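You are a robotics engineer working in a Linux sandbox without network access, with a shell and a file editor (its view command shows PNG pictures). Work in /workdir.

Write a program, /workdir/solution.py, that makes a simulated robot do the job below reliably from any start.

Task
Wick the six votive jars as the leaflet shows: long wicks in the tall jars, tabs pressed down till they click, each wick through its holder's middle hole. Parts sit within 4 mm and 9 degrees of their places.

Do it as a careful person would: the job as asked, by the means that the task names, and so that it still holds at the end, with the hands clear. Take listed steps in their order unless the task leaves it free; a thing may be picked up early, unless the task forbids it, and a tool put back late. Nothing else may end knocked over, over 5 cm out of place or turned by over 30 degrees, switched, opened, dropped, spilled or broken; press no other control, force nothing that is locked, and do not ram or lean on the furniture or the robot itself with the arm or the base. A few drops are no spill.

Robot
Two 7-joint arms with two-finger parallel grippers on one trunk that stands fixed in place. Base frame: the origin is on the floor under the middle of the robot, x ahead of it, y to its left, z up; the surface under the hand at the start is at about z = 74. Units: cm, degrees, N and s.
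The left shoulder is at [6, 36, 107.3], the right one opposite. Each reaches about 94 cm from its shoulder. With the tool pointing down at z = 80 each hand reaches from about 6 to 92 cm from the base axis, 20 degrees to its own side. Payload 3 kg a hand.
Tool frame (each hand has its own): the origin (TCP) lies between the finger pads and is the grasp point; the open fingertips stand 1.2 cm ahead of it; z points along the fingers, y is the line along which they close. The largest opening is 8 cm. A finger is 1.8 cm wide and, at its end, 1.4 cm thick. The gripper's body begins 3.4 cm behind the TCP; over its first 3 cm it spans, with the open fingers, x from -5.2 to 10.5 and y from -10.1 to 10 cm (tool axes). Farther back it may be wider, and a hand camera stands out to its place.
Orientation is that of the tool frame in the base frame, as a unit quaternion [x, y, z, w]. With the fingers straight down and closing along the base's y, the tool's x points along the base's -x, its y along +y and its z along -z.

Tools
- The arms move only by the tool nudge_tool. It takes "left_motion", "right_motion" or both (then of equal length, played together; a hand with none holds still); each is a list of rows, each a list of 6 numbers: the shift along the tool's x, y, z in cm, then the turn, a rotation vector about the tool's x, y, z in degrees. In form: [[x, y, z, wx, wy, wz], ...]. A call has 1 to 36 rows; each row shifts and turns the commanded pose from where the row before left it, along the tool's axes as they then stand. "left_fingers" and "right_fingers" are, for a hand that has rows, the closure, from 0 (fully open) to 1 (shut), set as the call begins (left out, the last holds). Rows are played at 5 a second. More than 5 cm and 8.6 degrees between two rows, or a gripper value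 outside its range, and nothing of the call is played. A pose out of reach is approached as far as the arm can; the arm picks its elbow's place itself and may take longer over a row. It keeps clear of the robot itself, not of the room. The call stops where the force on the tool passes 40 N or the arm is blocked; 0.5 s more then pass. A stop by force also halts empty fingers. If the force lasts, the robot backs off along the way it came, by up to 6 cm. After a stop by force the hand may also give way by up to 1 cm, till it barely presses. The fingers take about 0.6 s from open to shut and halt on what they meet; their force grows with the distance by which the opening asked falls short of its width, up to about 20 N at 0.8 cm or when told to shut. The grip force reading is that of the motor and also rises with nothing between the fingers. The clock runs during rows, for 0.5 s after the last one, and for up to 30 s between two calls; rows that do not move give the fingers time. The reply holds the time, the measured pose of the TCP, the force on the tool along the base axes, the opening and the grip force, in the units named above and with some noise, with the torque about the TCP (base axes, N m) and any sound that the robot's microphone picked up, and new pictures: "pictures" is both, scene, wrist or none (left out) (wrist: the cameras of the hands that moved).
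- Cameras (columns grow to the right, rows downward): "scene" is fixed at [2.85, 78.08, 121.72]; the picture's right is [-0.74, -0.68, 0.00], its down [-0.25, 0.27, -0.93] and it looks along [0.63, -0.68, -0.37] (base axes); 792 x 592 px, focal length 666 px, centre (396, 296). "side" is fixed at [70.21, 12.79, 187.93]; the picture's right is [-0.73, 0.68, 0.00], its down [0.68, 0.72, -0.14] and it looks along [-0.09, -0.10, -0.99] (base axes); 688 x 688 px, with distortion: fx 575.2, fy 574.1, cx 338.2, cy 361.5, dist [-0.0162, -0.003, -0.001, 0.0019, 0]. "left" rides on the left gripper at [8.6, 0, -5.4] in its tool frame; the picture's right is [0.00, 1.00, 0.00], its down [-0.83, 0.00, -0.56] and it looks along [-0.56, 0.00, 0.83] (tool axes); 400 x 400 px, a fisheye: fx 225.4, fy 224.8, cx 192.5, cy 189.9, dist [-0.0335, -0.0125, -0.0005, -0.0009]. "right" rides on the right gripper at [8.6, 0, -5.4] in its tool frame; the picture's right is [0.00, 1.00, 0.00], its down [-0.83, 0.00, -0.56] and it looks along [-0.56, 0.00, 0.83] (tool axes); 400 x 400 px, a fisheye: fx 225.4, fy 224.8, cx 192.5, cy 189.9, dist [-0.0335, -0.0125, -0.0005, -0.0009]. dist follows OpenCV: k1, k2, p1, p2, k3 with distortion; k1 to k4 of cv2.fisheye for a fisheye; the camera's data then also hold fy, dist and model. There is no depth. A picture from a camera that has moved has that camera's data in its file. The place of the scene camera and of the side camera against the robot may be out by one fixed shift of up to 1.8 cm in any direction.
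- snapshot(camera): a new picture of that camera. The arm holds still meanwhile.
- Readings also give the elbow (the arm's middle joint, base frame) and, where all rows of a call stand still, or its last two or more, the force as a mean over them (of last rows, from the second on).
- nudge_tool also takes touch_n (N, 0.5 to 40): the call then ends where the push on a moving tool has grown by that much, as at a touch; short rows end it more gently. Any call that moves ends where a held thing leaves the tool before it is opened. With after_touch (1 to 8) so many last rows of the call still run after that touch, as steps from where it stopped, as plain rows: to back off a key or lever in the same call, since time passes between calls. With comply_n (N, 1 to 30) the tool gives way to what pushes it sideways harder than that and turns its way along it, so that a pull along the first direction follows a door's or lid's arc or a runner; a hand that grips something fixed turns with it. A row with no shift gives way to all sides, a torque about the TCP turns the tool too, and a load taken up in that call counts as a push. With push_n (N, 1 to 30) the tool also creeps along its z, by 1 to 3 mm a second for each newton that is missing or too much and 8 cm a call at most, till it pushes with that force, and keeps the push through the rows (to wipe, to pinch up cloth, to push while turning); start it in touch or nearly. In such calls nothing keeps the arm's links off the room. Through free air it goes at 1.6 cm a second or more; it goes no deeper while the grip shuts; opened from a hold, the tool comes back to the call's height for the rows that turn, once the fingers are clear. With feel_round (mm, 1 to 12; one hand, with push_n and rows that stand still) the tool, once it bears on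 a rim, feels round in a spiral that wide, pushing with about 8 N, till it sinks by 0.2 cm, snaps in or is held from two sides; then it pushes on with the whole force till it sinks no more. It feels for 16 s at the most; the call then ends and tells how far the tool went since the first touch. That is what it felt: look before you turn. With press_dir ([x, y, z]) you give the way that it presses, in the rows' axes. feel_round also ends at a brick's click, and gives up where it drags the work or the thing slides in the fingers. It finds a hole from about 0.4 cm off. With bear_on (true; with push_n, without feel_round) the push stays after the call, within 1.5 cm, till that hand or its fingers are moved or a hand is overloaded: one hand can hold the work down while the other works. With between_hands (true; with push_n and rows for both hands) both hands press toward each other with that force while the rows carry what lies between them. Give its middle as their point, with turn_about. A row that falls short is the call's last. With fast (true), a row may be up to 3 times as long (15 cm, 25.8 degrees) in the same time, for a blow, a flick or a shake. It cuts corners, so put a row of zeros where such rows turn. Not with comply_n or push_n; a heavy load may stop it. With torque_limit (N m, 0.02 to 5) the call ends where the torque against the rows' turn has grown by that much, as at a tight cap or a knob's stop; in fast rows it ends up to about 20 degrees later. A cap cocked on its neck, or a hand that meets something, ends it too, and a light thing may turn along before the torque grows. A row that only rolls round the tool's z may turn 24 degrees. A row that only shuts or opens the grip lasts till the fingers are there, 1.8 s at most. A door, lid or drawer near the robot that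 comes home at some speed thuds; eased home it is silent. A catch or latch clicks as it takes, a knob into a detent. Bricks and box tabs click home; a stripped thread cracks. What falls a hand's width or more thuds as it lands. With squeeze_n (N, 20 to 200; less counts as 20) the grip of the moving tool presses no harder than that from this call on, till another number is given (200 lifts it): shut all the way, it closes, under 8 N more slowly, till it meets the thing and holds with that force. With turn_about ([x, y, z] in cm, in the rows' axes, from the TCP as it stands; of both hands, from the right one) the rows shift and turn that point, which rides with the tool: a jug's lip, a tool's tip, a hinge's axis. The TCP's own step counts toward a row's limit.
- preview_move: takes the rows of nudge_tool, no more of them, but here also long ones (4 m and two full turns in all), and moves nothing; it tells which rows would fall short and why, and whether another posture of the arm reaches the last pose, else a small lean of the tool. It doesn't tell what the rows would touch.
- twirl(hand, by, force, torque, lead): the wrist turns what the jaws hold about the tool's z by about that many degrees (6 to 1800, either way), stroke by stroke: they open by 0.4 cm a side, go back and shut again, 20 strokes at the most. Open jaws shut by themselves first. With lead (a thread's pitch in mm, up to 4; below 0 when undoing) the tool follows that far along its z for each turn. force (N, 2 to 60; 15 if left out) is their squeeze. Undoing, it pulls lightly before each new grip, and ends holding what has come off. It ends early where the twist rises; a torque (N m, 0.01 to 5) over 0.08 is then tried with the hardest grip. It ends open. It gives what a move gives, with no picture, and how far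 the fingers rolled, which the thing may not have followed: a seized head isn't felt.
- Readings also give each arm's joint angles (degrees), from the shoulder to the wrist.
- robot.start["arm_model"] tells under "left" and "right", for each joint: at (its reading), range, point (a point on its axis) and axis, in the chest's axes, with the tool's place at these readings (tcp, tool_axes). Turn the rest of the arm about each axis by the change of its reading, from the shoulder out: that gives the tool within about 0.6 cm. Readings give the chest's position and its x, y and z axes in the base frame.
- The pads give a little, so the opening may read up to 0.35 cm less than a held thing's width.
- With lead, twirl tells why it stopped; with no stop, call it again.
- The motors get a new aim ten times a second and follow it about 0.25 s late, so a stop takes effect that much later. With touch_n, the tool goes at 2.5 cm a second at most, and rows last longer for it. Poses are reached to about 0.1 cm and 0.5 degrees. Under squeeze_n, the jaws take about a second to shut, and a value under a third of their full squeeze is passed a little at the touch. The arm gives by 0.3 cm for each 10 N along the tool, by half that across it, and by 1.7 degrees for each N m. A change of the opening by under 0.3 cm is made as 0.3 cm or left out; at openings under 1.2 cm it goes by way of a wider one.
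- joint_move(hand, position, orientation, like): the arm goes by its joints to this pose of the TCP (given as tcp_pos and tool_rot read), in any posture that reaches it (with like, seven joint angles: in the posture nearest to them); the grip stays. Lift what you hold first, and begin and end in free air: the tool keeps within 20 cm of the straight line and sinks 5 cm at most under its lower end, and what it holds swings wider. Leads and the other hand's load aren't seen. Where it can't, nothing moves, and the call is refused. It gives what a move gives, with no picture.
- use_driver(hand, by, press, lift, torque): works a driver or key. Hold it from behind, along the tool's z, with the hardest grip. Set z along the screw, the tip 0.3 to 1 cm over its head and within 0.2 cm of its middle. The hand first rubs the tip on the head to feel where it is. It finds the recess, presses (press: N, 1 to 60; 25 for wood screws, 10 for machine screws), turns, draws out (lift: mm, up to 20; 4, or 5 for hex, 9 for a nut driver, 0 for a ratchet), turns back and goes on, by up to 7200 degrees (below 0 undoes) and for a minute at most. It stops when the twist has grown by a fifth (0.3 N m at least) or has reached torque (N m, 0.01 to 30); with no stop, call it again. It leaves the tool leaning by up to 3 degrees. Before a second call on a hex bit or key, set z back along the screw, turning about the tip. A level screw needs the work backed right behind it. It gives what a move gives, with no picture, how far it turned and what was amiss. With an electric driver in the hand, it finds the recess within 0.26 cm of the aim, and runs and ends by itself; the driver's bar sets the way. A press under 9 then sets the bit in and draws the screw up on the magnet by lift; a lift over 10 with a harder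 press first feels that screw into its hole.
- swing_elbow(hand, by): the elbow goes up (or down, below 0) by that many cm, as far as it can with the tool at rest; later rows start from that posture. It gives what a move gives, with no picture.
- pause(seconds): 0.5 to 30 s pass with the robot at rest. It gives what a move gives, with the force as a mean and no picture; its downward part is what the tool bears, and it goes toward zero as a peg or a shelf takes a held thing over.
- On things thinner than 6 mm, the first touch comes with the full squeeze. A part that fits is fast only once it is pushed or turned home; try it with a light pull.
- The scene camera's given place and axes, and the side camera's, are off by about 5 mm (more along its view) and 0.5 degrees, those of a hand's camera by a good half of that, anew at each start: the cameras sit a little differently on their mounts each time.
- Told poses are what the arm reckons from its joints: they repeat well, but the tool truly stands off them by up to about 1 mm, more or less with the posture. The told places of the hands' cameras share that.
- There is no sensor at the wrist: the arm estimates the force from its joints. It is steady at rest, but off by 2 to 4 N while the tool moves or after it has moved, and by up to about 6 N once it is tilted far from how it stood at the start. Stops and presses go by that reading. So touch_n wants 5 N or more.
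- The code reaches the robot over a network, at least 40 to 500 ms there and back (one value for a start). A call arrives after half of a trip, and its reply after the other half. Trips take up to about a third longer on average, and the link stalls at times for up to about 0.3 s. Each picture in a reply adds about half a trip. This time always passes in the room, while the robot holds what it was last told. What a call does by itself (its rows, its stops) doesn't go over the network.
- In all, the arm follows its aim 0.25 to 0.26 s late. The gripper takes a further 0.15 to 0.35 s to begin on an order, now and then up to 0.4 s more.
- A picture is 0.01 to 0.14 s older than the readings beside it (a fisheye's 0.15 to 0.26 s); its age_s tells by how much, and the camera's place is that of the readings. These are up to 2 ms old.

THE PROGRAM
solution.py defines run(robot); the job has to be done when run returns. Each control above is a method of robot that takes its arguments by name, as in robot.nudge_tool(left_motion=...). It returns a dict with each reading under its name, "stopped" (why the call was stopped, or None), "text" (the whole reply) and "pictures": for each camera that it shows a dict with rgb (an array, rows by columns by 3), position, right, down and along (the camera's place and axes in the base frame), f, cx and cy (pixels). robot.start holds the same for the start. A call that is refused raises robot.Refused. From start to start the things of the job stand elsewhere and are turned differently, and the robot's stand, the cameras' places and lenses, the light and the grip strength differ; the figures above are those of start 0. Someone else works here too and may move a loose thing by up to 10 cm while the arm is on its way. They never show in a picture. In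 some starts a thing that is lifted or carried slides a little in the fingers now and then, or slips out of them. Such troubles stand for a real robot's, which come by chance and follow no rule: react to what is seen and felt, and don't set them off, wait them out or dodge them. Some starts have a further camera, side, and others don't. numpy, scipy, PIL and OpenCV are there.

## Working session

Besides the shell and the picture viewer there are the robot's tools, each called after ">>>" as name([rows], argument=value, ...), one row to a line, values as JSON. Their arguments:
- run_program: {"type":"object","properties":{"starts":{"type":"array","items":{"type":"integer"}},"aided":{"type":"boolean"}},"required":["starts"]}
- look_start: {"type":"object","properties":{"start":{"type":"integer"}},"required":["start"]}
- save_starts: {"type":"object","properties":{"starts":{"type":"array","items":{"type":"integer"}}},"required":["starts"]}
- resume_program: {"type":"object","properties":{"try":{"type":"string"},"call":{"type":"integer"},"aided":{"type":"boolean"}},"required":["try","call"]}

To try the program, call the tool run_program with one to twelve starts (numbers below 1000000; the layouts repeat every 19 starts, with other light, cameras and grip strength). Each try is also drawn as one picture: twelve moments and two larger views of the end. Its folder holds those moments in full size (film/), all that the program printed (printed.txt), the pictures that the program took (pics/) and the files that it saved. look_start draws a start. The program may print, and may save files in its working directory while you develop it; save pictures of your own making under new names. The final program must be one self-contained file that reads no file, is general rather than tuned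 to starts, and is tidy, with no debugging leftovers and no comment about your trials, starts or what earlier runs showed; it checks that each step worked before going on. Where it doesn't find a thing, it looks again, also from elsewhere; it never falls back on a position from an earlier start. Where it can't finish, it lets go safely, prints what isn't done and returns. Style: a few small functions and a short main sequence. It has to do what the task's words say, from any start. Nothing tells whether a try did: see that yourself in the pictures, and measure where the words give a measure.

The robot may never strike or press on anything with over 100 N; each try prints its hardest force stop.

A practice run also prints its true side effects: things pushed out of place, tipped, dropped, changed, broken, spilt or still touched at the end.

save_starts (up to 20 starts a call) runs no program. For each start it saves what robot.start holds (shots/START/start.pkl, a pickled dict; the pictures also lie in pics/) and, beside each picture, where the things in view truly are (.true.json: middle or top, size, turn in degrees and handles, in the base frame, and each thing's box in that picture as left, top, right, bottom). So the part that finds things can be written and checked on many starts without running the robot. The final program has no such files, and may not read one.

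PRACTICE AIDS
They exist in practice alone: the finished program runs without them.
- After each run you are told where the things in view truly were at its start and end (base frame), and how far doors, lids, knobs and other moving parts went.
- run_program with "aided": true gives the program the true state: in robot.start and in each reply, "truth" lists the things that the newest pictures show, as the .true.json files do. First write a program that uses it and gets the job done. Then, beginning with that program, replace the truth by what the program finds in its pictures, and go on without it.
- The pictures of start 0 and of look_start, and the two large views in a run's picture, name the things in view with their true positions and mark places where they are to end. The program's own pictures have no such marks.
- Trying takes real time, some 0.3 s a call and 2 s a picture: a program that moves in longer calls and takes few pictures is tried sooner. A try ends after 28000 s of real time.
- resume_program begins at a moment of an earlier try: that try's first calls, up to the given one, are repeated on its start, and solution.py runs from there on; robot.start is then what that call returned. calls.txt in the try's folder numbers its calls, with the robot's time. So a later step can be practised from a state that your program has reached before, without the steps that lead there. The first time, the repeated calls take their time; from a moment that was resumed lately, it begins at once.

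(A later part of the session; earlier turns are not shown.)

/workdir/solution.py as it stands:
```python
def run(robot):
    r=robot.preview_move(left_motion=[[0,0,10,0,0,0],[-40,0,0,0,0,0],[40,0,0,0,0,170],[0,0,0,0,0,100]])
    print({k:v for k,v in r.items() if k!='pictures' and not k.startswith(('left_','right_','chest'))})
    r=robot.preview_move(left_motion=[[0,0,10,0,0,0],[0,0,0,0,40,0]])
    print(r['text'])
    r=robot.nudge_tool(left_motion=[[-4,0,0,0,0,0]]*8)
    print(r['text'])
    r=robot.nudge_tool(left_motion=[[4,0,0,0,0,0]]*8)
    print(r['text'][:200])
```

```bash
cd /workdir/dev; ls -la; cat mk.sh; cat p1.py
```

```text
total 168
drwxr-xr-x 2 agent agent  4096 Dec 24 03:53 .
drwxr-xr-x 7 agent agent  4096 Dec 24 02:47 ..
-rw-r--r-- 1 agent agent 14108 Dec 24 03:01 a1.py
-rw-r--r-- 1 agent agent  2726 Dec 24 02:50 base.py
-rw-r--r-- 1 agent agent  2146 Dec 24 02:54 cam.py
-rw-r--r-- 1 agent agent   675 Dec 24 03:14 data.py
-rw-r--r-- 1 agent agent  1472 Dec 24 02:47 e1.py
-rw-r--r-- 1 agent agent  2685 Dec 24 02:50 e2.py
-rw-r--r-- 1 agent agent   734 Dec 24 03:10 ev.py
-rwxr-xr-x 1 agent agent   324 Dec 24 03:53 mk.sh
-rw-r--r-- 1 agent agent  2452 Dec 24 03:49 mounts.pkl
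-rw-r--r-- 1 agent agent 19670 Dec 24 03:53 p1.py
-rw-r--r-- 1 agent agent 21436 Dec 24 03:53 p2.py
-rw-r--r-- 1 agent agent 11696 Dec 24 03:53 p3.py
-rw-r--r-- 1 agent agent 52802 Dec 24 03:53 prog.py
-rw-r--r-- 1 agent agent   761 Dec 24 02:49 show.py
#!/bin/bash
# mk.sh final | mk.sh "OPTIONS dict"
cd /workdir
cat dev/p1.py dev/p2.py dev/p3.py > dev/prog.py
if [ "$1" == final ]; then cp dev/prog.py solution.py; else (cat dev/prog.py; echo; echo "OPT = dict($1)"; cat dev/harness.py) > solution.py; fi
python -c "import ast;ast.parse(open('/workdir/solution.py').read())"
"""Wick six votive jars: jars into the board, wicks into the jars, holders over the wicks.

Units are cm and degrees in the base frame. A tool pose is [x, y, z, yaw, tilt]: the fingers close along a
level line, and a positive tilt points them toward the yaw's heading, which lowers the hand camera.
"""
from dataclasses import dataclass, field, replace
from functools import lru_cache
from itertools import groupby, product

import cv2
import numpy as np
from scipy.ndimage import maximum_filter1d
from scipy.optimize import least_squares
from scipy.spatial.transform import Rotation

TABLE = 74.0
BOARD_TOP, POCKET_FLOOR, POCKET_RADIUS = TABLE + 2.2, TABLE + 1.0, 3.03
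STRIP_TOP, STRIP_FLOOR, RACK_TOP = TABLE + 2.0, TABLE + 1.0, TABLE + 2.9
JAR_RADIUS, JAR_FLOOR, HOLDER_RISE = 2.9, 0.7, 0.9
LENGTH = {"tall jar": 7.8, "short jar": 5.4, "long wick": 9.5, "short wick": 7.1, "end of wick": 3.0}
SLAB = {"board": (30.0, 20.0, BOARD_TOP), "strip": (25.0, 4.4, STRIP_TOP), "rack": (26.4, 9.6, TABLE + 2.0)}
CAMERA_PLACE = np.array([8.6, 0, -5.4])
CAMERA_AXES = np.array([[0, 1, 0], [-0.827, 0, -0.562], [-0.562, 0, 0.827]])
GRIPPER_PATCH = np.s_[372:395, 140:260]
AMBER, PALE = np.float32([2.0, -2.0, 0]), np.float32([0.3, 0.2, 0.8])
EX, EY, UP = np.eye(3)
RANDOM = np.random.default_rng(0)


class Setback(Exception):
    """A step went wrong, and may be tried again."""


class Unfinished(Exception):
    """A step can't be done."""


# ---------------------------------------------------------------- geometry

def wrap(angle, period=360):
    return (angle + period / 2) % period - period / 2


def heading(vector):
    return np.degrees(np.arctan2(vector[1], vector[0]))


def level(yaw):
    return np.array([np.cos(np.radians(yaw)), np.sin(np.radians(yaw)), 0.0])


def turned(yaw, pitch=0.0):
    """Axes turned to a heading, with their x raised by the pitch."""
    return Rotation.from_euler("ZY", np.stack(np.broadcast_arrays(yaw, -pitch), -1), degrees=True).as_matrix()


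def tool_axes(yaw, tilt):
    return turned(yaw, tilt) @ np.diag([-1.0, 1.0, -1.0])


def apart(a, b):
    """Level distance between points."""
    return np.linalg.norm(np.asarray(a)[..., :2] - np.asarray(b)[..., :2], axis=-1)


def unit(vector):
    return vector / np.linalg.norm(vector, axis=-1, keepdims=True)


def at_height(point, z):
    return np.array([point[0], point[1], z])


def lattice(xs, ys, zs):
    return np.array(list(product(xs, ys, zs)), float)


def span(low, high, step=1.0):
    return np.linspace(low, high, int(np.ceil(abs(high - low) / step)) + 1)


@dataclass(frozen=True, eq=False)
class Thing:
    """A part's pose. The origin is at its top (rim, tip or plate) and its z points up when it stands upright."""
    kind: str
    pos: np.ndarray
    axes: np.ndarray
    score: float = 0.0

    def point(self, local):
        return self.pos + np.asarray(local, float) @ self.axes.T

    def shifted(self, shift):
        return replace(self, pos=self.pos + shift)

    @property
    def yaw(self):
        return heading(self.axes[:, 0])

    @property
    def lean(self):
        return np.degrees(np.arccos(np.clip(self.axes[2, 2], -1, 1)))


# ---------------------------------------------------------------- pictures

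class View:
    """A hand-camera picture in log colour, balanced on the white gripper, which is then blanked out."""

    def __init__(self, picture, mount, gap):
        self.picture, self.mount = picture, mount
        self.told = np.array([picture["right"], picture["down"], picture["along"]], float)
        colour = np.log(picture["rgb"].astype(np.float32) + 20)
        colour -= np.median(colour[GRIPPER_PATCH], axis=(0, 1))
        blank = np.where(self.hidden(gap), np.nan, 0).astype(np.float32)[..., None]
        self.layers = {blur: cv2.GaussianBlur(colour, (0, 0), 0.7 * blur) + blank for blur in (1, 2, 4)}

    @property
    def axes(self):
        return Rotation.from_rotvec(self.mount[3:]).as_matrix() @ self.told

    @property
    def eye(self):
        return self.picture["position"] + self.mount[:3] @ self.told

    def lens(self, rays):
        """Pixels of rays given in the camera's axes."""
        picture = self.picture
        off_axis = np.hypot(rays[..., 0], rays[..., 1]) + 1e-9
        angle = np.arctan2(off_axis, rays[..., 2])
        k1, k2, k3, k4 = map(float, picture["dist"])
        square = np.minimum(angle, 1.2) ** 2
        scale = angle * (1 + square * (k1 + square * (k2 + square * (k3 + square * k4)))) / off_axis
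        return np.stack([rays[..., 0] * scale * float(picture["f"]) + float(picture["cx"]),
                         rays[..., 1] * scale * float(picture["fy"]) + float(picture["cy"])], -1)

    def hidden(self, gap):
        """Pixels that show the gripper or lie outside the lens circle."""
        solids = [lattice((-3, 2.6), (y, y + 1), (-9, -3.0)) for y in range(-12, 12)]
        for side in (1, -1):
            solids.append(lattice((-1.1, 1.2), side * (gap / 2 + np.array([0.0, 1.7])), (-0.9, 1.4)))
            solids.append(np.vstack([lattice((-1.2, 1.3), side * (gap / 2 + np.array([0.6, 1.9])), [-0.6]),
                                     lattice((-1.3, 1.5), side * (gap / 2 + np.array([1.0, 3.2])), (-2.0, -3.4))]))
        mask = np.ones(self.picture["rgb"].shape[:2], np.uint8)
        cv2.circle(mask, (round(self.picture["cx"]), round(self.picture["cy"])), int(0.96 * self.picture["f"]), 0, -1)
        for solid in solids:
            pixels = self.lens((solid - CAMERA_PLACE) @ CAMERA_AXES.T).round().astype(np.int32)
            cv2.fillConvexPoly(mask, cv2.convexHull(pixels), 1)
        return mask > 0

    def pixels(self, points, precision=np.float32):
        return self.lens((points - self.eye).astype(precision) @ self.axes.T.astype(precision))

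    def read(self, pixels, blur=1):
        grid = pixels.reshape(len(pixels), -1, 2).astype(np.float32)
        colours = cv2.remap(self.layers[blur], grid, None, cv2.INTER_LINEAR, borderValue=(np.nan,) * 3)
        return colours.reshape(*pixels.shape[:-1], 3)

    def colours(self, points, blur=1):
        return self.read(self.pixels(points), blur)

    def across(self, points, tangents, half_width, blur):
        """Colours on a curve and just to either side of it."""
        middle = self.pixels(points)
        normal = (self.pixels(points + 0.2 * tangents) - middle)[..., ::-1] * np.float32([1, -1])
        reach = half_width * self.picture["f"] / np.linalg.norm(points - self.eye, axis=-1) + 0.7 + 0.9 * blur
        normal *= (reach / (np.linalg.norm(normal, axis=-1) + 1e-6))[..., None]
        return [self.read(middle + side * normal, blur) for side in (0, 1, -1)]

    def line(self, points, tangents, half_width, tint, blur):
        """From 0 to 1, how clearly a thin line runs through each point that has more of a tint than both sides."""
        middle, left, right = (colours @ tint for colours in self.across(points, tangents, half_width, blur))
        return soft(np.sqrt(np.maximum(middle - left, 0) * np.maximum(middle - right, 0)))

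    def edge(self, points, tangents, blur):
        """From 0 to 1, how clearly the colour steps across each point."""
        _, left, right = self.across(points, tangents, 0.0, blur)
        return soft(np.linalg.norm(left - right, axis=-1) / 2)


def soft(contrast):
    return contrast / (np.abs(contrast) + 0.15)


def warmth(colours):
    """Red over green: below zero on the teal table, near zero on metal and paper, above it on wood and amber."""
    return colours[..., 0] - colours[..., 1]


def yellowness(colours):
    return colours[..., 1] - colours[..., 2]


def seen_mean(samples, doubt=0.1):
    """Mean along the last axis over the samples in sight; it shrinks where few are."""
    seen = np.isfinite(samples)
    return np.where(seen, samples, 0).sum(-1) / ((1 - doubt) * seen.sum(-1) + doubt * samples.shape[-1])


# ---------------------------------------------------------------- shapes

def ring(radius, count, centre=(0, 0, 0)):
    """Points and tangents of a level circle."""
    angles = np.linspace(0, 2 * np.pi, count, endpoint=False)
    out = np.c_[np.cos(angles), np.sin(angles), np.zeros(count)]
    return np.stack([centre + radius * out, np.cross(UP, out)])


def stroke(start, end, count):
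    """Points and tangents of a straight line."""
    start, end = np.array(start, float), np.array(end, float)
    points = start + (np.arange(count)[:, None] + 0.5) / count * (end - start)
    return np.stack([points, np.tile((end - start) / np.linalg.norm(end - start), (count, 1))])


def outline(length, width, step):
    corners = np.array([[1, 1, 0], [-1, 1, 0], [-1, -1, 0], [1, -1, 0]]) * [length / 2, width / 2, 0]
    return np.hstack([stroke(a, b, int(np.ceil(np.linalg.norm(a - b) / step)))
                      for a, b in zip(corners, np.roll(corners, 1, 0))])


def placed(shape, pos, axes):
    """A shape's points and tangents at each of many poses."""
    axes = np.swapaxes(axes, -1, -2).astype(np.float32)
    points, tangents = shape.astype(np.float32)
    return pos[:, None].astype(np.float32) + points @ axes, tangents @ axes


def holder_side(side):
    """One long edge of a holder: narrow at the waist, stepping down toward both ends."""
    x = np.r_[np.linspace(-2.8, 2.8, 13), -4.2, -3.75, -3.25, 3.25, 3.75, 4.2]
    points = np.c_[x, side * np.minimum(0.73 + 0.036 * x ** 2, 1.2), -0.27 * np.maximum(np.ceil(2 * abs(x) - 6), 0)]
    return np.stack([points, np.c_[np.ones_like(x), side * 0.072 * x * (abs(x) < 3.5), 0 * x]])


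POCKETS = lattice((-10, 0, 10), (-5, 5), [0])
STRIP_HOLES = lattice(4.0 * (np.arange(6) - 2.5), [0], [0])
RACK_SLOTS = lattice(4.3 * (np.arange(6) - 2.5), [0], [RACK_TOP - SLAB["rack"][2]])
HOLDER_HOLES = lattice((-1.78, 0, 1.78), [0], [0])
RIM = ring(2.71, 32, (0, 0, -0.03))
BOARD_EDGES = np.hstack([outline(30, 20, 2.5)] + [ring(POCKET_RADIUS, 14, centre) for centre in POCKETS])
STRIP_EDGES = np.hstack([outline(25, 4.4, 2.5)] + [ring(0.85, 8, centre) for centre in STRIP_HOLES])
HOLDER_EDGES = np.hstack([holder_side(1), holder_side(-1)]
                         + [stroke((x, -1, -0.8), (x, 1, -0.8), 4) for x in (-4.45, 4.45)]
                         + [ring(radius, 8, centre) for centre, radius in zip(HOLDER_HOLES, (0.17, 0.32, 0.17))])
HOLDER_PLATE = np.hstack([stroke((-4, y, -0.1), (4, y, -0.1), 8) for y in (-0.45, 0.45)])


def match_board(view, kind, pos, axes, blur):
    return view.edge(*placed(BOARD_EDGES, pos, axes), blur)


def match_strip(view, kind, pos, axes, blur):
    return view.edge(*placed(STRIP_EDGES, pos, axes), blur)


def match_holder(view, kind, pos, axes, blur):
    """Grey metal within the holder's outline."""
    plate = view.colours(placed(HOLDER_PLATE, pos, axes)[0], blur)
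    darkness = np.maximum(-0.9 - plate[..., 1], 0) / 2
    grey = 1 - np.minimum(np.hypot(warmth(plate), yellowness(plate) + 0.05) / 0.14 + darkness / 0.14, 1.4) ** 2
    return np.hstack([view.edge(*placed(HOLDER_EDGES, pos, axes), blur), grey])


def match_rack(view, kind, pos, axes, blur):
    across = turned(90)
    return np.hstack([match_holder(view, kind, pos + axes @ slot, axes @ across, blur) for slot in RACK_SLOTS])


def match_jar(view, kind, pos, axes, blur):
    """The rim, and for a jar that is not upright also the outline of its wall."""
    rim = view.line(*placed(RIM, pos, axes), 0.13, AMBER if kind == "tall jar" else PALE, blur)
    if axes[0, 2, 2] > 0.8:
        return rim
    along = axes[:, None, :, 2]
    sight = view.eye - pos[:, None]
    sight -= along * (sight * along).sum(-1, keepdims=True)
    ratio = np.minimum(JAR_RADIUS / np.linalg.norm(sight, axis=-1, keepdims=True), 1)
    toward, beside = unit(sight), np.cross(along, unit(sight))
    depths = np.linspace(0.1, 0.9, 8)[:, None] * LENGTH[kind]
    angles = np.arccos(ratio) * np.linspace(-0.85, 0.85, 8)[:, None]
    curves = [(JAR_RADIUS * (ratio * toward + side * np.sqrt(1 - ratio ** 2) * beside) - depths * along, along)
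              for side in (1, -1)]
    curves += [(JAR_RADIUS * (np.cos(angles) * toward + np.sin(angles) * beside) - depth * along,
                np.cos(angles) * beside - np.sin(angles) * toward) for depth in (0, LENGTH[kind])]
    return np.hstack([rim] + [view.edge(pos[:, None] + points, tangents, blur) for points, tangents in curves])


def match_wick(view, kind, pos, axes, blur):
    """A pale rod that ends at the tip, with a tab at its foot."""
    rod = np.hstack([stroke((0, 0, -0.1), (0, 0, 1 - LENGTH[kind]), 16), stroke((0, 0, 0.2), (0, 0, -0.3), 4),
                     stroke((0, 0, 0.2), (0, 0, 0.7), 4)])
    found = view.line(*placed(rod, pos, axes), 0.14, PALE, blur) * np.r_[np.full(20, 1.2), np.full(4, -1.2)]
    if kind == "end of wick":
        return found
    return np.hstack([found, view.edge(*placed(ring(0.75, 8, (0, 0, 0.05 - LENGTH[kind])), pos, axes), blur)])


MATCH = {"board": match_board, "strip": match_strip, "rack": match_rack, "holder": match_holder,
         "jar": match_jar, "wick": match_wick}


CLEARLY = {"board": 0.3, "strip": 0.4, "rack": 0.4, "holder": 0.3, "jar": 0.17, "wick": 0.4}


def family(kind):
    return kind.split()[-1]


def scores(views, kind, pos, axes, blur=1):
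    """How well a kind of thing, at each of many poses, matches the views."""
    match = MATCH[family(kind)]
    return np.concatenate([
        seen_mean(np.hstack([match(view, kind, pos[i:i + 4000], axes[i:i + 4000], blur) for view in views]))
        for i in range(0, len(pos), 4000)])


def fit(views, thing, shift, turn=(0, 0, 0), frame=np.eye(3), pivot=(0, 0, 0), blurs=(2, 2, 2, 1, 1, 1, 1, 1, 1)):
    """The best matching pose near the given one, by a shrinking random search along and about the frame's axes."""
    spread = np.r_[shift, np.radians(turn)]
    free = spread > 0
    mean, cover = np.zeros(free.sum()), np.eye(free.sum())
    for blur in blurs:
        draws = np.vstack([mean, RANDOM.multivariate_normal(mean, cover, 60 * free.sum())])
        steps = np.zeros((len(draws), 6))
        steps[:, free] = draws * spread[free]
        axes = Rotation.from_rotvec(steps[:, 3:] @ frame.T).as_matrix() @ thing.axes
        pos = thing.point(pivot) + steps[:, :3] @ frame.T - axes @ np.asarray(pivot, float)
        found = scores(views, thing.kind, pos, axes, blur)
        best = np.argsort(0.002 * (draws ** 2).sum(1) - found)[:5 * free.sum() + 3]
        mean = np.average(draws[best], axis=0, weights=1 / np.arange(1, len(best) + 1))
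        cover = 0.9 * (draws[best] - mean).T @ (draws[best] - mean) / len(best) + 0.1 * cover
    return Thing(thing.kind, pos[best[0]], axes[best[0]], found[best[0]])


# ---------------------------------------------------------------- finding things on the table

CELL = 0.5
FIELD = np.stack(np.meshgrid(np.arange(20, 110, CELL), np.arange(-62, 102, CELL), [0.0], indexing="ij"), -1)[:, :, 0]


def plan_view(views, z):
    """The table from straight above, as far as things lie at height z."""
    total, weights = 0, 1e-12
    for view in views:
        colours = view.colours(FIELD + z * UP)
        weight = np.isfinite(colours[..., :1]) * np.linalg.norm(FIELD + z * UP - view.eye, axis=-1)[..., None] ** -6.0
        total, weights = total + np.nan_to_num(colours) * weight * 1e9, weights + weight * 1e9
    return np.where(weights > 1e-11, total / weights, np.nan)


def materials(views, z):
    """Masks of what the plan view shows."""
    colours = plan_view(views, z)
    table = (warmth(colours) < -0.13) & (yellowness(colours) < 0.15)
    light = colours[..., 1] - np.median(colours[table][:, 1])
    wood = (warmth(colours) + yellowness(colours) > 0.28) & (light > -0.45)
    grey = np.isfinite(light) & ~table & ~wood
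    top = np.zeros(table.shape, np.uint8)
    cells = cv2.findNonZero(cv2.morphologyEx(table.astype(np.uint8), cv2.MORPH_OPEN, np.ones((7, 7), np.uint8)))
    top = cv2.fillConvexPoly(top, cv2.convexHull(cells), 1) > 0
    return {"table": table, "top": top, "wood": wood & top, "grey": grey & top,
            "dark": grey & top & (light < -0.4), "pale": grey & (light > -0.2)}


def best_rectangle(inside, around, size, yaws, open_back=False):
    """The rectangle that best covers one mask with the other in a band round it: (score, place, yaw)."""
    reach = int((np.hypot(*size) / 2 + 3) / CELL)
    offsets = np.moveaxis(np.mgrid[-reach:reach + 1, -reach:reach + 1], 0, -1) * CELL
    best = []
    for yaw in yaws:
        local = offsets @ turned(yaw)[:2, :2]
        outside = (np.abs(local) - np.array(size) / 2).max(-1)
        core, band = outside < 0, (outside > 0.5) & (outside < 2.5) & ~(open_back & (local[..., 0] > 0))
        score = sum(cv2.filter2D(mask.astype(np.float32), -1, part / part.sum(), borderType=cv2.BORDER_CONSTANT)
                    for mask, part in ((inside, core), (around, band)))
        cell = np.unravel_index(score.argmax(), score.shape)
        best.append((score[cell] / 2, FIELD[cell], yaw))
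    return max(best, key=lambda entry: entry[0])


def covered(thing, margin):
    """The cells of the plan view that a board, strip or rack takes up."""
    local = (FIELD - thing.pos) @ thing.axes
    return (np.abs(local[..., :2]) < np.array(SLAB[thing.kind][:2]) / 2 + margin).all(-1)


def find_slab(views, kind, inside, around):
    """The likeliest places by colour are tried until one also has the right shape."""
    *size, top = SLAB[kind]
    for _ in range(4):
        _, place, yaw = best_rectangle(inside, around, size, range(0, 180, 4))
        slab = fit(views, Thing(kind, place + top * UP, turned(yaw)), (0.5, 0.5, 0), (0, 0, 2))
        if slab.score > 0.4:
            return slab
        inside = inside * ~covered(slab, 4)
    return None


def find_leaflet(views):
    """The middle of the leaflet's foot edge; its x points the way it leans."""
    seen = materials(views, TABLE)
    score, place, yaw = best_rectangle(seen["pale"], seen["table"] | seen["wood"], (8, 43), range(-40, 41, 3), True)
    return Thing("leaflet", place - 4 * level(yaw) + TABLE * UP, turned(yaw), score)


def peaks(places, values, distance, floor):
    """Indices of the best values over a floor that keep a distance from better ones."""
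    chosen = []
    for index in np.argsort(-values)[:np.count_nonzero(values > floor)]:
        if all(np.linalg.norm(places[index] - places[other]) > distance for other in chosen):
            chosen.append(index)
    return chosen


def holder_in_slot(rack, slot):
    return Thing("holder", rack.point(slot), rack.axes @ turned(90))


def calibrate(views, rack):
    """Corrects a hand camera's mount, which the views share, until they all agree on where the holders lie."""
    mount, sightings = views[0].mount, []
    for view in views:
        near = fit([view], rack, (0.4, 0.4, 0), (0, 0, 1))
        for slot in RACK_SLOTS:
            holder = fit([view], holder_in_slot(near, slot), (0.12, 0.12, 0), (0, 0, 1.5))
            if holder.score > 0.45 and unit(view.eye - holder.pos)[2] > 0.6:
                sightings.append((view, slot, view.pixels(holder.point(HOLDER_HOLES))))

    def moved_rack(values):
        return Thing("rack", rack.pos + [values[6], values[7], 0], turned(rack.yaw + values[8]))

    def misfit(values):
        mount[:] = values[:6]
        errors = [view.pixels(holder_in_slot(moved_rack(values), slot).point(HOLDER_HOLES), float) - pixels
                  for view, slot, pixels in sightings]
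        return np.r_[np.ravel(errors), values[:3] / 0.4, values[3:6] / 0.008]

    solved = least_squares(misfit, np.r_[mount, 0, 0, 0], loss="soft_l1")
    errors = misfit(solved.x)
    return len(sightings) >= 10 and np.median(np.abs(errors[:-6])) < 0.6
```

```bash
cd /workdir/dev; cat p2.py
```

```text
def confirm(views, thing, shift=0.25):
    """The thing where the views show it, near where it was; None if they don't."""
    turn = 0 if is_round(thing) and thing.lean < 5 else 1.5
    seen = fit(views, thing, (shift, shift, 0), (0, 0, turn))
    return seen if seen.score > CLEARLY[family(thing.kind)] and apart(seen.pos, thing.pos) < 1.5 else None


def find_wicks(views, strip):
    """The wicks in the strip; a long one shows an end where a short one has none."""
    wicks = []
    for hole in strip.point(STRIP_HOLES):
        for kind in ("long wick", "short wick"):
            end = Thing("end of wick", at_height(hole, STRIP_FLOOR + LENGTH[kind]), np.eye(3))
            seen = fit(views, end, (0.1, 0.1, 0), blurs=(2, 1, 1))
            if seen.score > 0.45 and apart(seen.pos, hole) < 0.6:
                wicks.append(replace(seen, kind=kind))
                break
    return wicks


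# ---------------------------------------------------------------- what is known to be where

SOLIDS = {  # half length, half width, outer and inner radius, bottom and top of each piece
    "table": [(300, 300, 0, -1, -50, 0)], "leaflet": [(15.4, 21.4, 0, -1, -14, 0.3)],
    "board": [(15, 10, 0, -1, -2.2, 0)], "strip": [(12.5, 2.2, 0, -1, -2, 0)], "rack": [(13.2, 4.8, 0, -1, -2, 0)],
    "holder": [(4.45, 1.2, 0, -1, -HOLDER_RISE, 0)],
    **{kind: [(0, 0, JAR_RADIUS, 2.6, -LENGTH[kind], 0), (0, 0, JAR_RADIUS, -1, -LENGTH[kind], JAR_FLOOR - LENGTH[kind])]
       for kind in ("tall jar", "short jar")},
    **{kind: [(0, 0, 0.14, -1, -LENGTH[kind], 0), (0, 0, 0.75, -1, -LENGTH[kind], 0.1 - LENGTH[kind])]
       for kind in ("long wick", "short wick")}}


def is_round(thing):
    return family(thing.kind) in ("jar", "wick")


def distance(thing, points):
    """How far points are from a thing; zero within it."""
    x, y, z = np.moveaxis((points - thing.pos) @ thing.axes, -1, 0)
    gaps = []
    for half_x, half_y, outer, inner, bottom, top in SOLIDS[thing.kind]:
        out = np.hypot(np.maximum(abs(x) - half_x, 0), np.maximum(abs(y) - half_y, 0))
        gaps.append(np.hypot(np.maximum(np.maximum(out - outer, inner - out), 0),
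                             np.maximum(np.maximum(z - top, bottom - z), 0)))
    return np.min(gaps, axis=0)


@lru_cache
def hull(kind):
    """Points on the outside of a part, in its own frame."""
    points = []
    for half_x, half_y, outer, _, bottom, top in SOLIDS[kind]:
        section = ring(outer, 12)[0] if outer else lattice(span(-half_x, half_x, 1.5), (-half_y, half_y), [0])
        points += [section[::4 if outer and outer < 0.2 else 1] + z * UP for z in span(bottom, top, 2)]
    return np.vstack(points)


def middle(thing):
    return thing.point([0, 0, -LENGTH.get(thing.kind, HOLDER_RISE) / 2])


def resting(kind, place, axes, floor):
    """A part with its middle over a place and its lowest point on a floor."""
    part = Thing(kind, np.zeros(3), axes)
    return part.shifted(at_height(place - middle(part), floor - part.point(hull(kind))[:, 2].min()))


@dataclass(eq=False)
class Station:
    """A pocket of the board, with the kinds of parts that it takes and those that it has."""
    pocket: np.ndarray
    kinds: dict
    parts: dict = field(default_factory=dict)

    def goal(self, step, board):
        kind = self.kinds[step]
        if step == "jar":
            return Thing(kind, at_height(board.point(self.pocket), POCKET_FLOOR + LENGTH[kind]), np.eye(3))
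        jar = self.parts["jar"]
        if step == "wick":
            return Thing(kind, jar.point([0, 0, JAR_FLOOR - LENGTH[jar.kind] + LENGTH[kind]]), np.eye(3))
        return Thing(kind, at_height(self.parts["wick"].pos, jar.pos[2] + 0.1), turned(board.yaw + 90))


def stations_of(board):
    """The tall jars take the row that is farther from the robot's left shoulder."""
    stations = []
    far = np.sign(board.axes[:, 1] @ [1, -0.5, 0])
    for side, jar, wick in ((far, "tall jar", "long wick"), (-far, "short jar", "short wick")):
        row = sorted(POCKETS[POCKETS[:, 1] * side > 0], key=lambda pocket: board.point(pocket) @ [0.3, 1, 0])
        stations += [Station(pocket, {"jar": jar, "wick": wick, "holder": "holder"}) for pocket in row]
    return stations


class Scene:
    """Where everything was last seen."""

    def __init__(self):
        self.fixed = {"table": Thing("table", TABLE * UP, np.eye(3))}
        self.loose, self.missing, self.stations = [], [], []
        self.top = None

    def things(self):
        return [*self.fixed.values(), *self.loose, *(p for station in self.stations for p in station.parts.values())]

    def distance(self, points, skip=None):
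        return np.min([distance(thing, points) for thing in self.things() if thing is not skip], axis=0)

    def floor(self, places):
        """The height of the table, or of the board, strip or rack, at each place."""
        heights = np.full(places.shape[:-1], TABLE)
        for kind in SLAB.keys() & self.fixed.keys():
            slab = self.fixed[kind]
            heights[distance(slab, places * [1, 1, 0] + (TABLE + 1) * UP) == 0] = slab.pos[2]
        return heights

    def free_spots(self):
        """Roomy places on the table, those near the board first."""
        inland = cv2.distanceTransform(self.top.astype(np.uint8), cv2.DIST_L2, 3)[::4, ::4].ravel() * CELL
        places = FIELD[::4, ::4].reshape(-1, 3) + (TABLE + 1) * UP
        room = np.minimum(self.distance(places, self.fixed["table"]), inland)
        worth = np.minimum(room, 12) - 0.2 * apart(places, self.fixed["board"].pos) - 100 * (room < 5.5)
        return places[peaks(places, worth, 7, -10)[:12]]

    def lose(self, part):
        self.loose = [other for other in self.loose if other is not part]
        self.missing.append(part)

    def swap(self, old, new):
        self.loose = [part for part in self.loose if part is not old] + [new]


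# ---------------------------------------------------------------- the arms

STILL = [0.0] * 6
REACH, CARRY_MARGIN = 71.0, 2.0


def balls(radius, xs, ys, zs):
    points = lattice(xs, ys, zs)
    return np.c_[points, np.full(len(points), radius)]


BODY = np.vstack([balls(1, (-1.3, 0, 1.3), span(-9.2, 9.2, 1.3), [-4.4]),
                  balls(2, (-1.3, 1.3), span(-8.4, 8.4, 2.2), [-7.5]),
                  balls(1.2, [-4.1], span(-3.3, 3.3, 1.4), (-6.2, -8)),
                  balls(1.2, (8.2, 9.5), (-0.4, 0.4), (-6.2, -7.4)), balls(1, (4, 5.5, 7), [0], [-8]),
                  balls(5, [0], [0], (-12, -15)), balls(6, [0], [0], (-19, -24))])
PAD = lattice(span(-0.9, 0.9, 0.05), [0], span(-0.9, 1.2, 0.05))


def finger_balls(gap):
    tips = balls(0.25, (-0.65, 0, 0.65), gap / 2 + np.array([0.25, 1.15]), (0.95, 0.3, -0.4))
    knuckles = balls(0.8, (-0.3, 0.3), gap / 2 + np.array([1.9]), (-1.9, -2.9))
    return np.vstack([tips, knuckles, tips * [1, -1, 1, 1], knuckles * [1, -1, 1, 1]])


def spread_out(poses, local):
    """Where points of the tool frame are at each pose."""
    return poses[:, None, :3] + local @ np.swapaxes(tool_axes(poses[:, 3], poses[:, 4]), 1, 2)


def raised(pose, height):
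    return pose + [0, 0, height, 0, 0]


def moved(pose, shift):
    return pose + np.r_[shift, 0, 0]


class Arm:
    """One arm with its commanded pose, its camera and the part that it holds."""

    def __init__(self, robot, name, scene):
        self.robot, self.name, self.scene = robot, name, scene
        self.side = 1 if name == "left" else -1
        self.shoulder = np.array([6, 36 * self.side, 107.3])
        self.mount, self.load, self.other, self.parked = np.zeros(6), None, None, True
        self.aim, self.heard = np.zeros(5), ""
        self.note(robot.start)
        self.sync()

    def note(self, reply):
        self.pos = np.array(reply[f"{self.name}_tcp_pos"], float)
        self.axes = Rotation.from_quat(reply[f"{self.name}_tool_rot"]).as_matrix()
        self.gap = reply[f"{self.name}_gripper_width"]
        self.heard += str(reply.get("heard", ""))

    def sync(self):
        """Takes the measured pose for the commanded one, as the robot does after a stop."""
        yaw = self.aim[3] + wrap(heading(self.axes[:, 1]) - 90 - self.aim[3])
        self.aim = np.r_[self.pos, yaw, np.degrees(np.arctan2(-self.axes[2, 0], -self.axes[2, 2]))]
        self.aim_axes = self.axes

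    def into_tool(self, part):
        return replace(part, pos=(part.pos - self.pos) @ self.axes, axes=self.axes.T @ part.axes)

    def held(self):
        return replace(self.load, pos=self.pos + self.axes @ self.load.pos, axes=self.axes @ self.load.axes)

    def rows(self, poses, step, turn):
        """Rows that lead from the commanded pose through the given ones."""
        rows, last, pos, axes = [], self.aim, self.aim[:3], self.aim_axes
        for pose in poses:
            roll = Rotation.from_matrix(axes @ tool_axes(*last[3:]).T).as_rotvec()
            angle = np.linalg.norm((pose - last)[3:]) + np.degrees(np.linalg.norm(roll))
            count = int(max(np.linalg.norm((pose - last)[:3]) / step, angle / turn)) + 1
            for share in np.arange(1, count + 1) / count:
                goal = last + share * (pose - last)
                goal_axes = Rotation.from_rotvec(roll * (1 - share)).as_matrix() @ tool_axes(*goal[3:])
                twist = Rotation.from_matrix(axes.T @ goal_axes).as_rotvec(degrees=True)
                rows.append(np.r_[(goal[:3] - pos) @ axes, twist].tolist())
                pos, axes = goal[:3], goal_axes
            last = pose
        return rows

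    def play(self, rows, gap=None, **options):
        """Plays rows until one is stopped or falls short; tells whether all went through."""
        if gap is not None:
            options[f"{self.name}_fingers"] = float(np.clip(1 - gap / 8, 0, 1))
        for first in range(0, len(rows), 36):
            self.reply = self.robot.nudge_tool(**{f"{self.name}_motion": rows[first:first + 36]}, **options)
            self.note(self.reply)
            through = not self.reply["stopped"] and "out of reach" not in self.reply["text"]
            if not through or "push_n" in options:
                self.sync()
            if self.load and (self.gap < 0.4 * self.width or "left the tool" in (self.reply["stopped"] or "")):
                self.scene.missing.append(self.held())
                self.load = None
                raise Setback("a part slipped out of the fingers")
            if not through:
                return False
        return True

    def move(self, *poses, step=3.0, **options):
        rows = self.rows(poses, step, 7.5)
        self.aim, self.aim_axes = poses[-1], tool_axes(*poses[-1][3:])
        return self.play(rows, **options)

    def settle(self, pose):
        """Goes to a pose in free air, and makes up for what the arm falls short of it."""
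        if not self.move(pose):
            raise Setback("the arm didn't get there")
        if np.linalg.norm(pose[:3] - self.pos) > 0.08:
            self.move(moved(self.aim, pose[:3] - self.pos))

    def lower(self, height, touch, step=0.5):
        """Goes straight down until the tool is at a height or touches."""
        self.move(raised(self.aim, height - self.pos[2]), step=step, touch_n=touch)

    def push_down(self, force, **options):
        self.play([STILL] * 6, push_n=force, press_dir=(-UP @ self.axes).tolist(), **options)

    def set_gap(self, gap):
        self.play([STILL] * 4, gap)

    def look(self):
        self.play([STILL] * 2, pictures="wrist")
        return View(self.reply["pictures"][self.name], self.mount, self.gap)

    def wrist(self, poses):
        """Where the wrist's last bend is, which lies off the tool's axis toward the shoulder."""
        along = tool_axes(poses[:, 3], poses[:, 4])[:, :, 2]
        back = poses[:, :3] - 20.7 * along - self.shoulder
        return self.shoulder + back - 8.8 * unit(back - along * (back * along).sum(1, keepdims=True))

    def stretch(self, poses):
        return np.linalg.norm(self.wrist(poses) - self.shoulder, axis=1)

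    def twist(self, poses):
        """The yaw, counted from the middle of what the wrist allows."""
        return poses[..., 3] - heading((poses[..., :3] - self.shoulder).T) + 45 * self.side

    def unwound(self, poses):
        poses = np.array(poses, float)
        poses[..., 3] += wrap(self.twist(poses)) - self.twist(poses)
        return poses

    def strain(self, poses):
        """How awkward each pose is; infinite if out of reach."""
        stretch, twist = self.stretch(poses), self.twist(poses)
        cost = abs(twist - 45 * self.side) / 90 + 1.5 * np.maximum(stretch - 68.5, 0)
        return np.where((stretch < REACH) & (abs(twist) < 155), cost, np.inf)

    def room(self, poses, shape, skip=None):
        """The least distance, at each pose, between things and a set of balls that ride with the tool."""
        return (self.scene.distance(spread_out(poses, shape[:, :3]), skip) - shape[:, 3]).min(1)

    def forearm_room(self, poses):
        wrist = self.wrist(poses)[:, None]
        return self.scene.distance(wrist + unit(self.shoulder - wrist) * np.c_[[0, 8, 16]]).min(1) - 6.5

    def reaches(self, *poses):
        reply = self.robot.preview_move(**{f"{self.name}_motion": self.rows(poses, 40, 60)})
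        return "fall short" not in reply["text"]

    def route(self, goal, gap):
        """Poses that lead to a goal, or to just over it, passing low over whatever lies between."""
        share = np.linspace(0, 1, int(max(apart(self.aim, goal) / 1.5, abs(goal - self.aim)[3:].max() / 4)) + 2)
        ways = [self.aim + np.c_[share, share, share, turn, turn] * (goal - self.aim)
                for turn in (share, np.minimum(2 * share, 1), np.maximum(2 * share - 1, 0))]
        way = min(ways, key=lambda poses: max(self.stretch(poses).max(), REACH))
        shape = [BODY, finger_balls(self.gap), finger_balls(gap)]
        if self.load:
            points = self.load.point(hull(self.load.kind))
            shape.append(np.c_[points, np.zeros(len(points))])
        lowest, way[:, 2] = way[:, 2].copy(), 115
        for _ in range(14):
            room = np.minimum(self.room(way, np.vstack(shape)), self.forearm_room(way))
            way[:, 2] = np.maximum(way[:, 2] - np.maximum(room - CARRY_MARGIN, 0), lowest)
        way[:, 2] = maximum_filter1d(way[:, 2], 5)
        return way

    def travel(self, goal, gap=None):
        """Rises clear, and only then sets the fingers and goes on; the other arm makes way first."""
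        self.other.park()
        self.parked = False
        goal = self.unwound(goal)
        way = self.route(goal, self.gap if gap is None else gap)
        rise = way[0, 2] - self.aim[2]
        if not (rise < 0.3 or self.move(way[0], step=2)) or not self.move(*way[::-2][::-1], gap=gap):
            raise Setback("the arm was stopped on its way")

    def park(self):
        if not self.parked:
            self.travel([38, 62 * self.side, 106, 0, 0])
            self.parked = True

    def viewpoint(self, target, yaw, tilt, reach):
        """(cost, pose) for the pose nearest to the wished one that has the target in the middle of the picture."""
        changes = lattice(range(-60, 61, 20), (-24, -12, 0, 12, 24), (0, 4, 8, 14))
        yaws, tilts, reaches = ([yaw, tilt, reach] + changes).T
        sight = CAMERA_PLACE + reaches[:, None] * CAMERA_AXES[2]
        poses = self.unwound(np.c_[target - np.einsum("nij,nj->ni", tool_axes(yaws, tilts), sight), yaws, tilts])
        room = self.room(poses, np.vstack([BODY, finger_balls(self.gap)]))
        cost = abs(changes) @ [0.03, 0.07, 0.15] + 0.3 * self.strain(poses) + 3 * np.maximum(CARRY_MARGIN - room, 0)
        return cost.min(), poses[cost.argmin()]

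    def look_at(self, target, turns, tilt, reach):
        """Views of a target from several sides, as many as are in reach."""
        views = []
        for turn in turns:
            cost, pose = self.viewpoint(target, heading(target - self.shoulder) + turn, tilt, reach)
            if np.isfinite(cost):
                self.travel(pose)
                views.append(self.look())
        return views


# ---------------------------------------------------------------- choosing grips

@dataclass(frozen=True)
class Handling:
    spots: list     # where a part may be gripped and how wide it is there; the first spot is the one for fitting it
    bites: tuple    # how far the fingertips may reach below that spot
    plays: tuple    # how much wider the fingers may be while they go over it
    release: float  # how much they open to let go


HANDLING = {
    "jar": Handling([((0, 0, -0.8), 5.75), ((0, 0, -2.5), 5.75), ((0, 0, -4.5), 5.75)], (1.2, 0.6), (2.25, 1.0), 1.2),
    "wick": Handling([((0, 0, -depth), 0.16) for depth in (0.7, 2, 3.5, 5)], (0.7, 0.45, 0.3, 0.2), (2.25, 1.2), 1.8),
    "holder": Handling([((0, 0, -0.1), 1.35)] + [((side * x, 0, z), width) for side in (1, -1)
                                                 for x, z, width in ((2, -0.1, 1.75), (3.8, -0.6, 2.3))],
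                       (0.3, 0.15, 0.06), (1.25, 0.5), 0.45)}
TILTS = (-70, -60, -52, -45, -38, -30, -20, -10, 0, 10, 20, 30, 38, 45)


@dataclass(frozen=True, eq=False)
class Grip:
    arm: Arm
    part: Thing
    spot: tuple
    width: float
    gap: float
    firm: bool
    pose: np.ndarray
    cost: float

    @property
    def load(self):
        axes = tool_axes(*self.pose[3:])
        return replace(self.part, pos=(self.part.pos - self.pose[:3]) @ axes, axes=axes.T @ self.part.axes)


def closing_yaws(part):
    """The yaws at which the fingers close squarely on a part."""
    if is_round(part) and not 5 < part.lean < 175:
        return np.arange(0, 360, 15.0)
    return heading(part.axes[:, 2 if is_round(part) else 0]) + np.array([0, 180.0])


def pitch(axes, yaw):
    """How far a part is pitched about the line on which the fingers close at this yaw."""
    return np.degrees(np.arctan2(-axes[:, 2] @ level(yaw), axes[2, 2]))


@lru_cache
def pad_point(tilt, bite):
    """The middle of the pads at a given height over their lowest corner."""
    height = PAD @ tool_axes(0, tilt)[2]
    return PAD[abs(height - height.min() - bite) < 0.03].mean(0)


def pose_for(load, goal, yaw):
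    """The tool pose, at about this yaw, that brings a held part to a goal."""
    tilt = wrap(pitch(goal.axes, yaw) - pitch(tool_axes(0, 0) @ load.axes, 0))
    if not is_round(load):
        yaw += wrap(goal.yaw - heading(tool_axes(yaw, tilt) @ load.axes[:, 0]), 180)
    foot = [0, 0, -LENGTH.get(load.kind, 0)]
    return np.r_[goal.point(foot) - tool_axes(yaw, tilt) @ load.point(foot), yaw, tilt]


def handling_cost(arm, poses, gap, part):
    """How awkward or tight each pose is for gripping or releasing a part; infinite where it can't be done."""
    cost = arm.strain(poses) + abs(poses[:, 4]) / 16
    cost[abs(poses[:, 4]) > 80] = np.inf
    valid = np.isfinite(cost)
    poses = poses[valid]
    own = (distance(part, spread_out(poses, BODY[:, :3])) - BODY[:, 3]).min(1)
    body = np.min([arm.room(poses, BODY, part), arm.forearm_room(poses), own + 0.8 * (own > 0.1)], axis=0)
    fingers = arm.room(poses, finger_balls(gap), part)
    tight = 4 * np.maximum(1.5 - body, 0) ** 2 + 12 * np.maximum(0.5 - fingers, 0) ** 2
    cost[valid] += np.where((body > 0.3) & (fingers > 0.02), tight, np.inf)
    return cost


def grips(arm, part):
    """The ways in which an arm can take a part where it lies."""
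    found, handling = [], HANDLING[family(part.kind)]
    for rank, (spot, width) in enumerate(handling.spots):
        for bite, play in product(handling.bites, handling.plays):
            poses = arm.unwound([[*part.point(spot) - tool_axes(yaw, tilt) @ pad_point(tilt, bite), yaw, tilt]
                                 for yaw in closing_yaws(part) for tilt in TILTS])
            costs = handling_cost(arm, poses, width + play, part) + 0.5 * rank + 5 * (1 - bite / handling.bites[0])
            firm = rank == 0 and bite == handling.bites[0]
            found += [Grip(arm, part, spot, width, width + play, firm, pose, cost + 0.7 * arm.parked)
                      for pose, cost in zip(poses, costs) if np.isfinite(cost)]
            if np.isfinite(costs).any():
                break
    return found


def transfers(choices, goal):
    """(cost, grip, pose) for the ways to bring a part to a goal with one of the grips, the best first."""
    def sort(grip):
        return grip.arm.name, grip.spot, round(pitch(grip.load.axes, 0) / 3)

    found = []
    for _, alike in groupby(sorted(choices, key=sort), sort):
        alike = sorted(alike, key=lambda grip: grip.cost)[:3]
        arm, gap = alike[0].arm, alike[0].width + HANDLING[family(goal.kind)].release
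        poses = arm.unwound([pose_for(alike[0].load, goal, yaw) for yaw in closing_yaws(goal)])
        found += [(grip.cost + cost + abs(pose[3] - grip.pose[3]) / 300, grip, pose)
                  for pose, cost in zip(poses, handling_cost(arm, poses, gap, goal)) for grip in alike if cost < np.inf]
    return sorted(found, key=lambda option: option[0])


def first_in_reach(options):
    """The first option that the robot itself says it can reach."""
    refused = set()
    for cost, grip, pose in options[:40]:
        if grip in refused:
            continue
        if grip.arm.reaches(grip.pose, pose):
            return grip, pose
        if not grip.arm.reaches(grip.pose):
            refused.add(grip)
    return None
```

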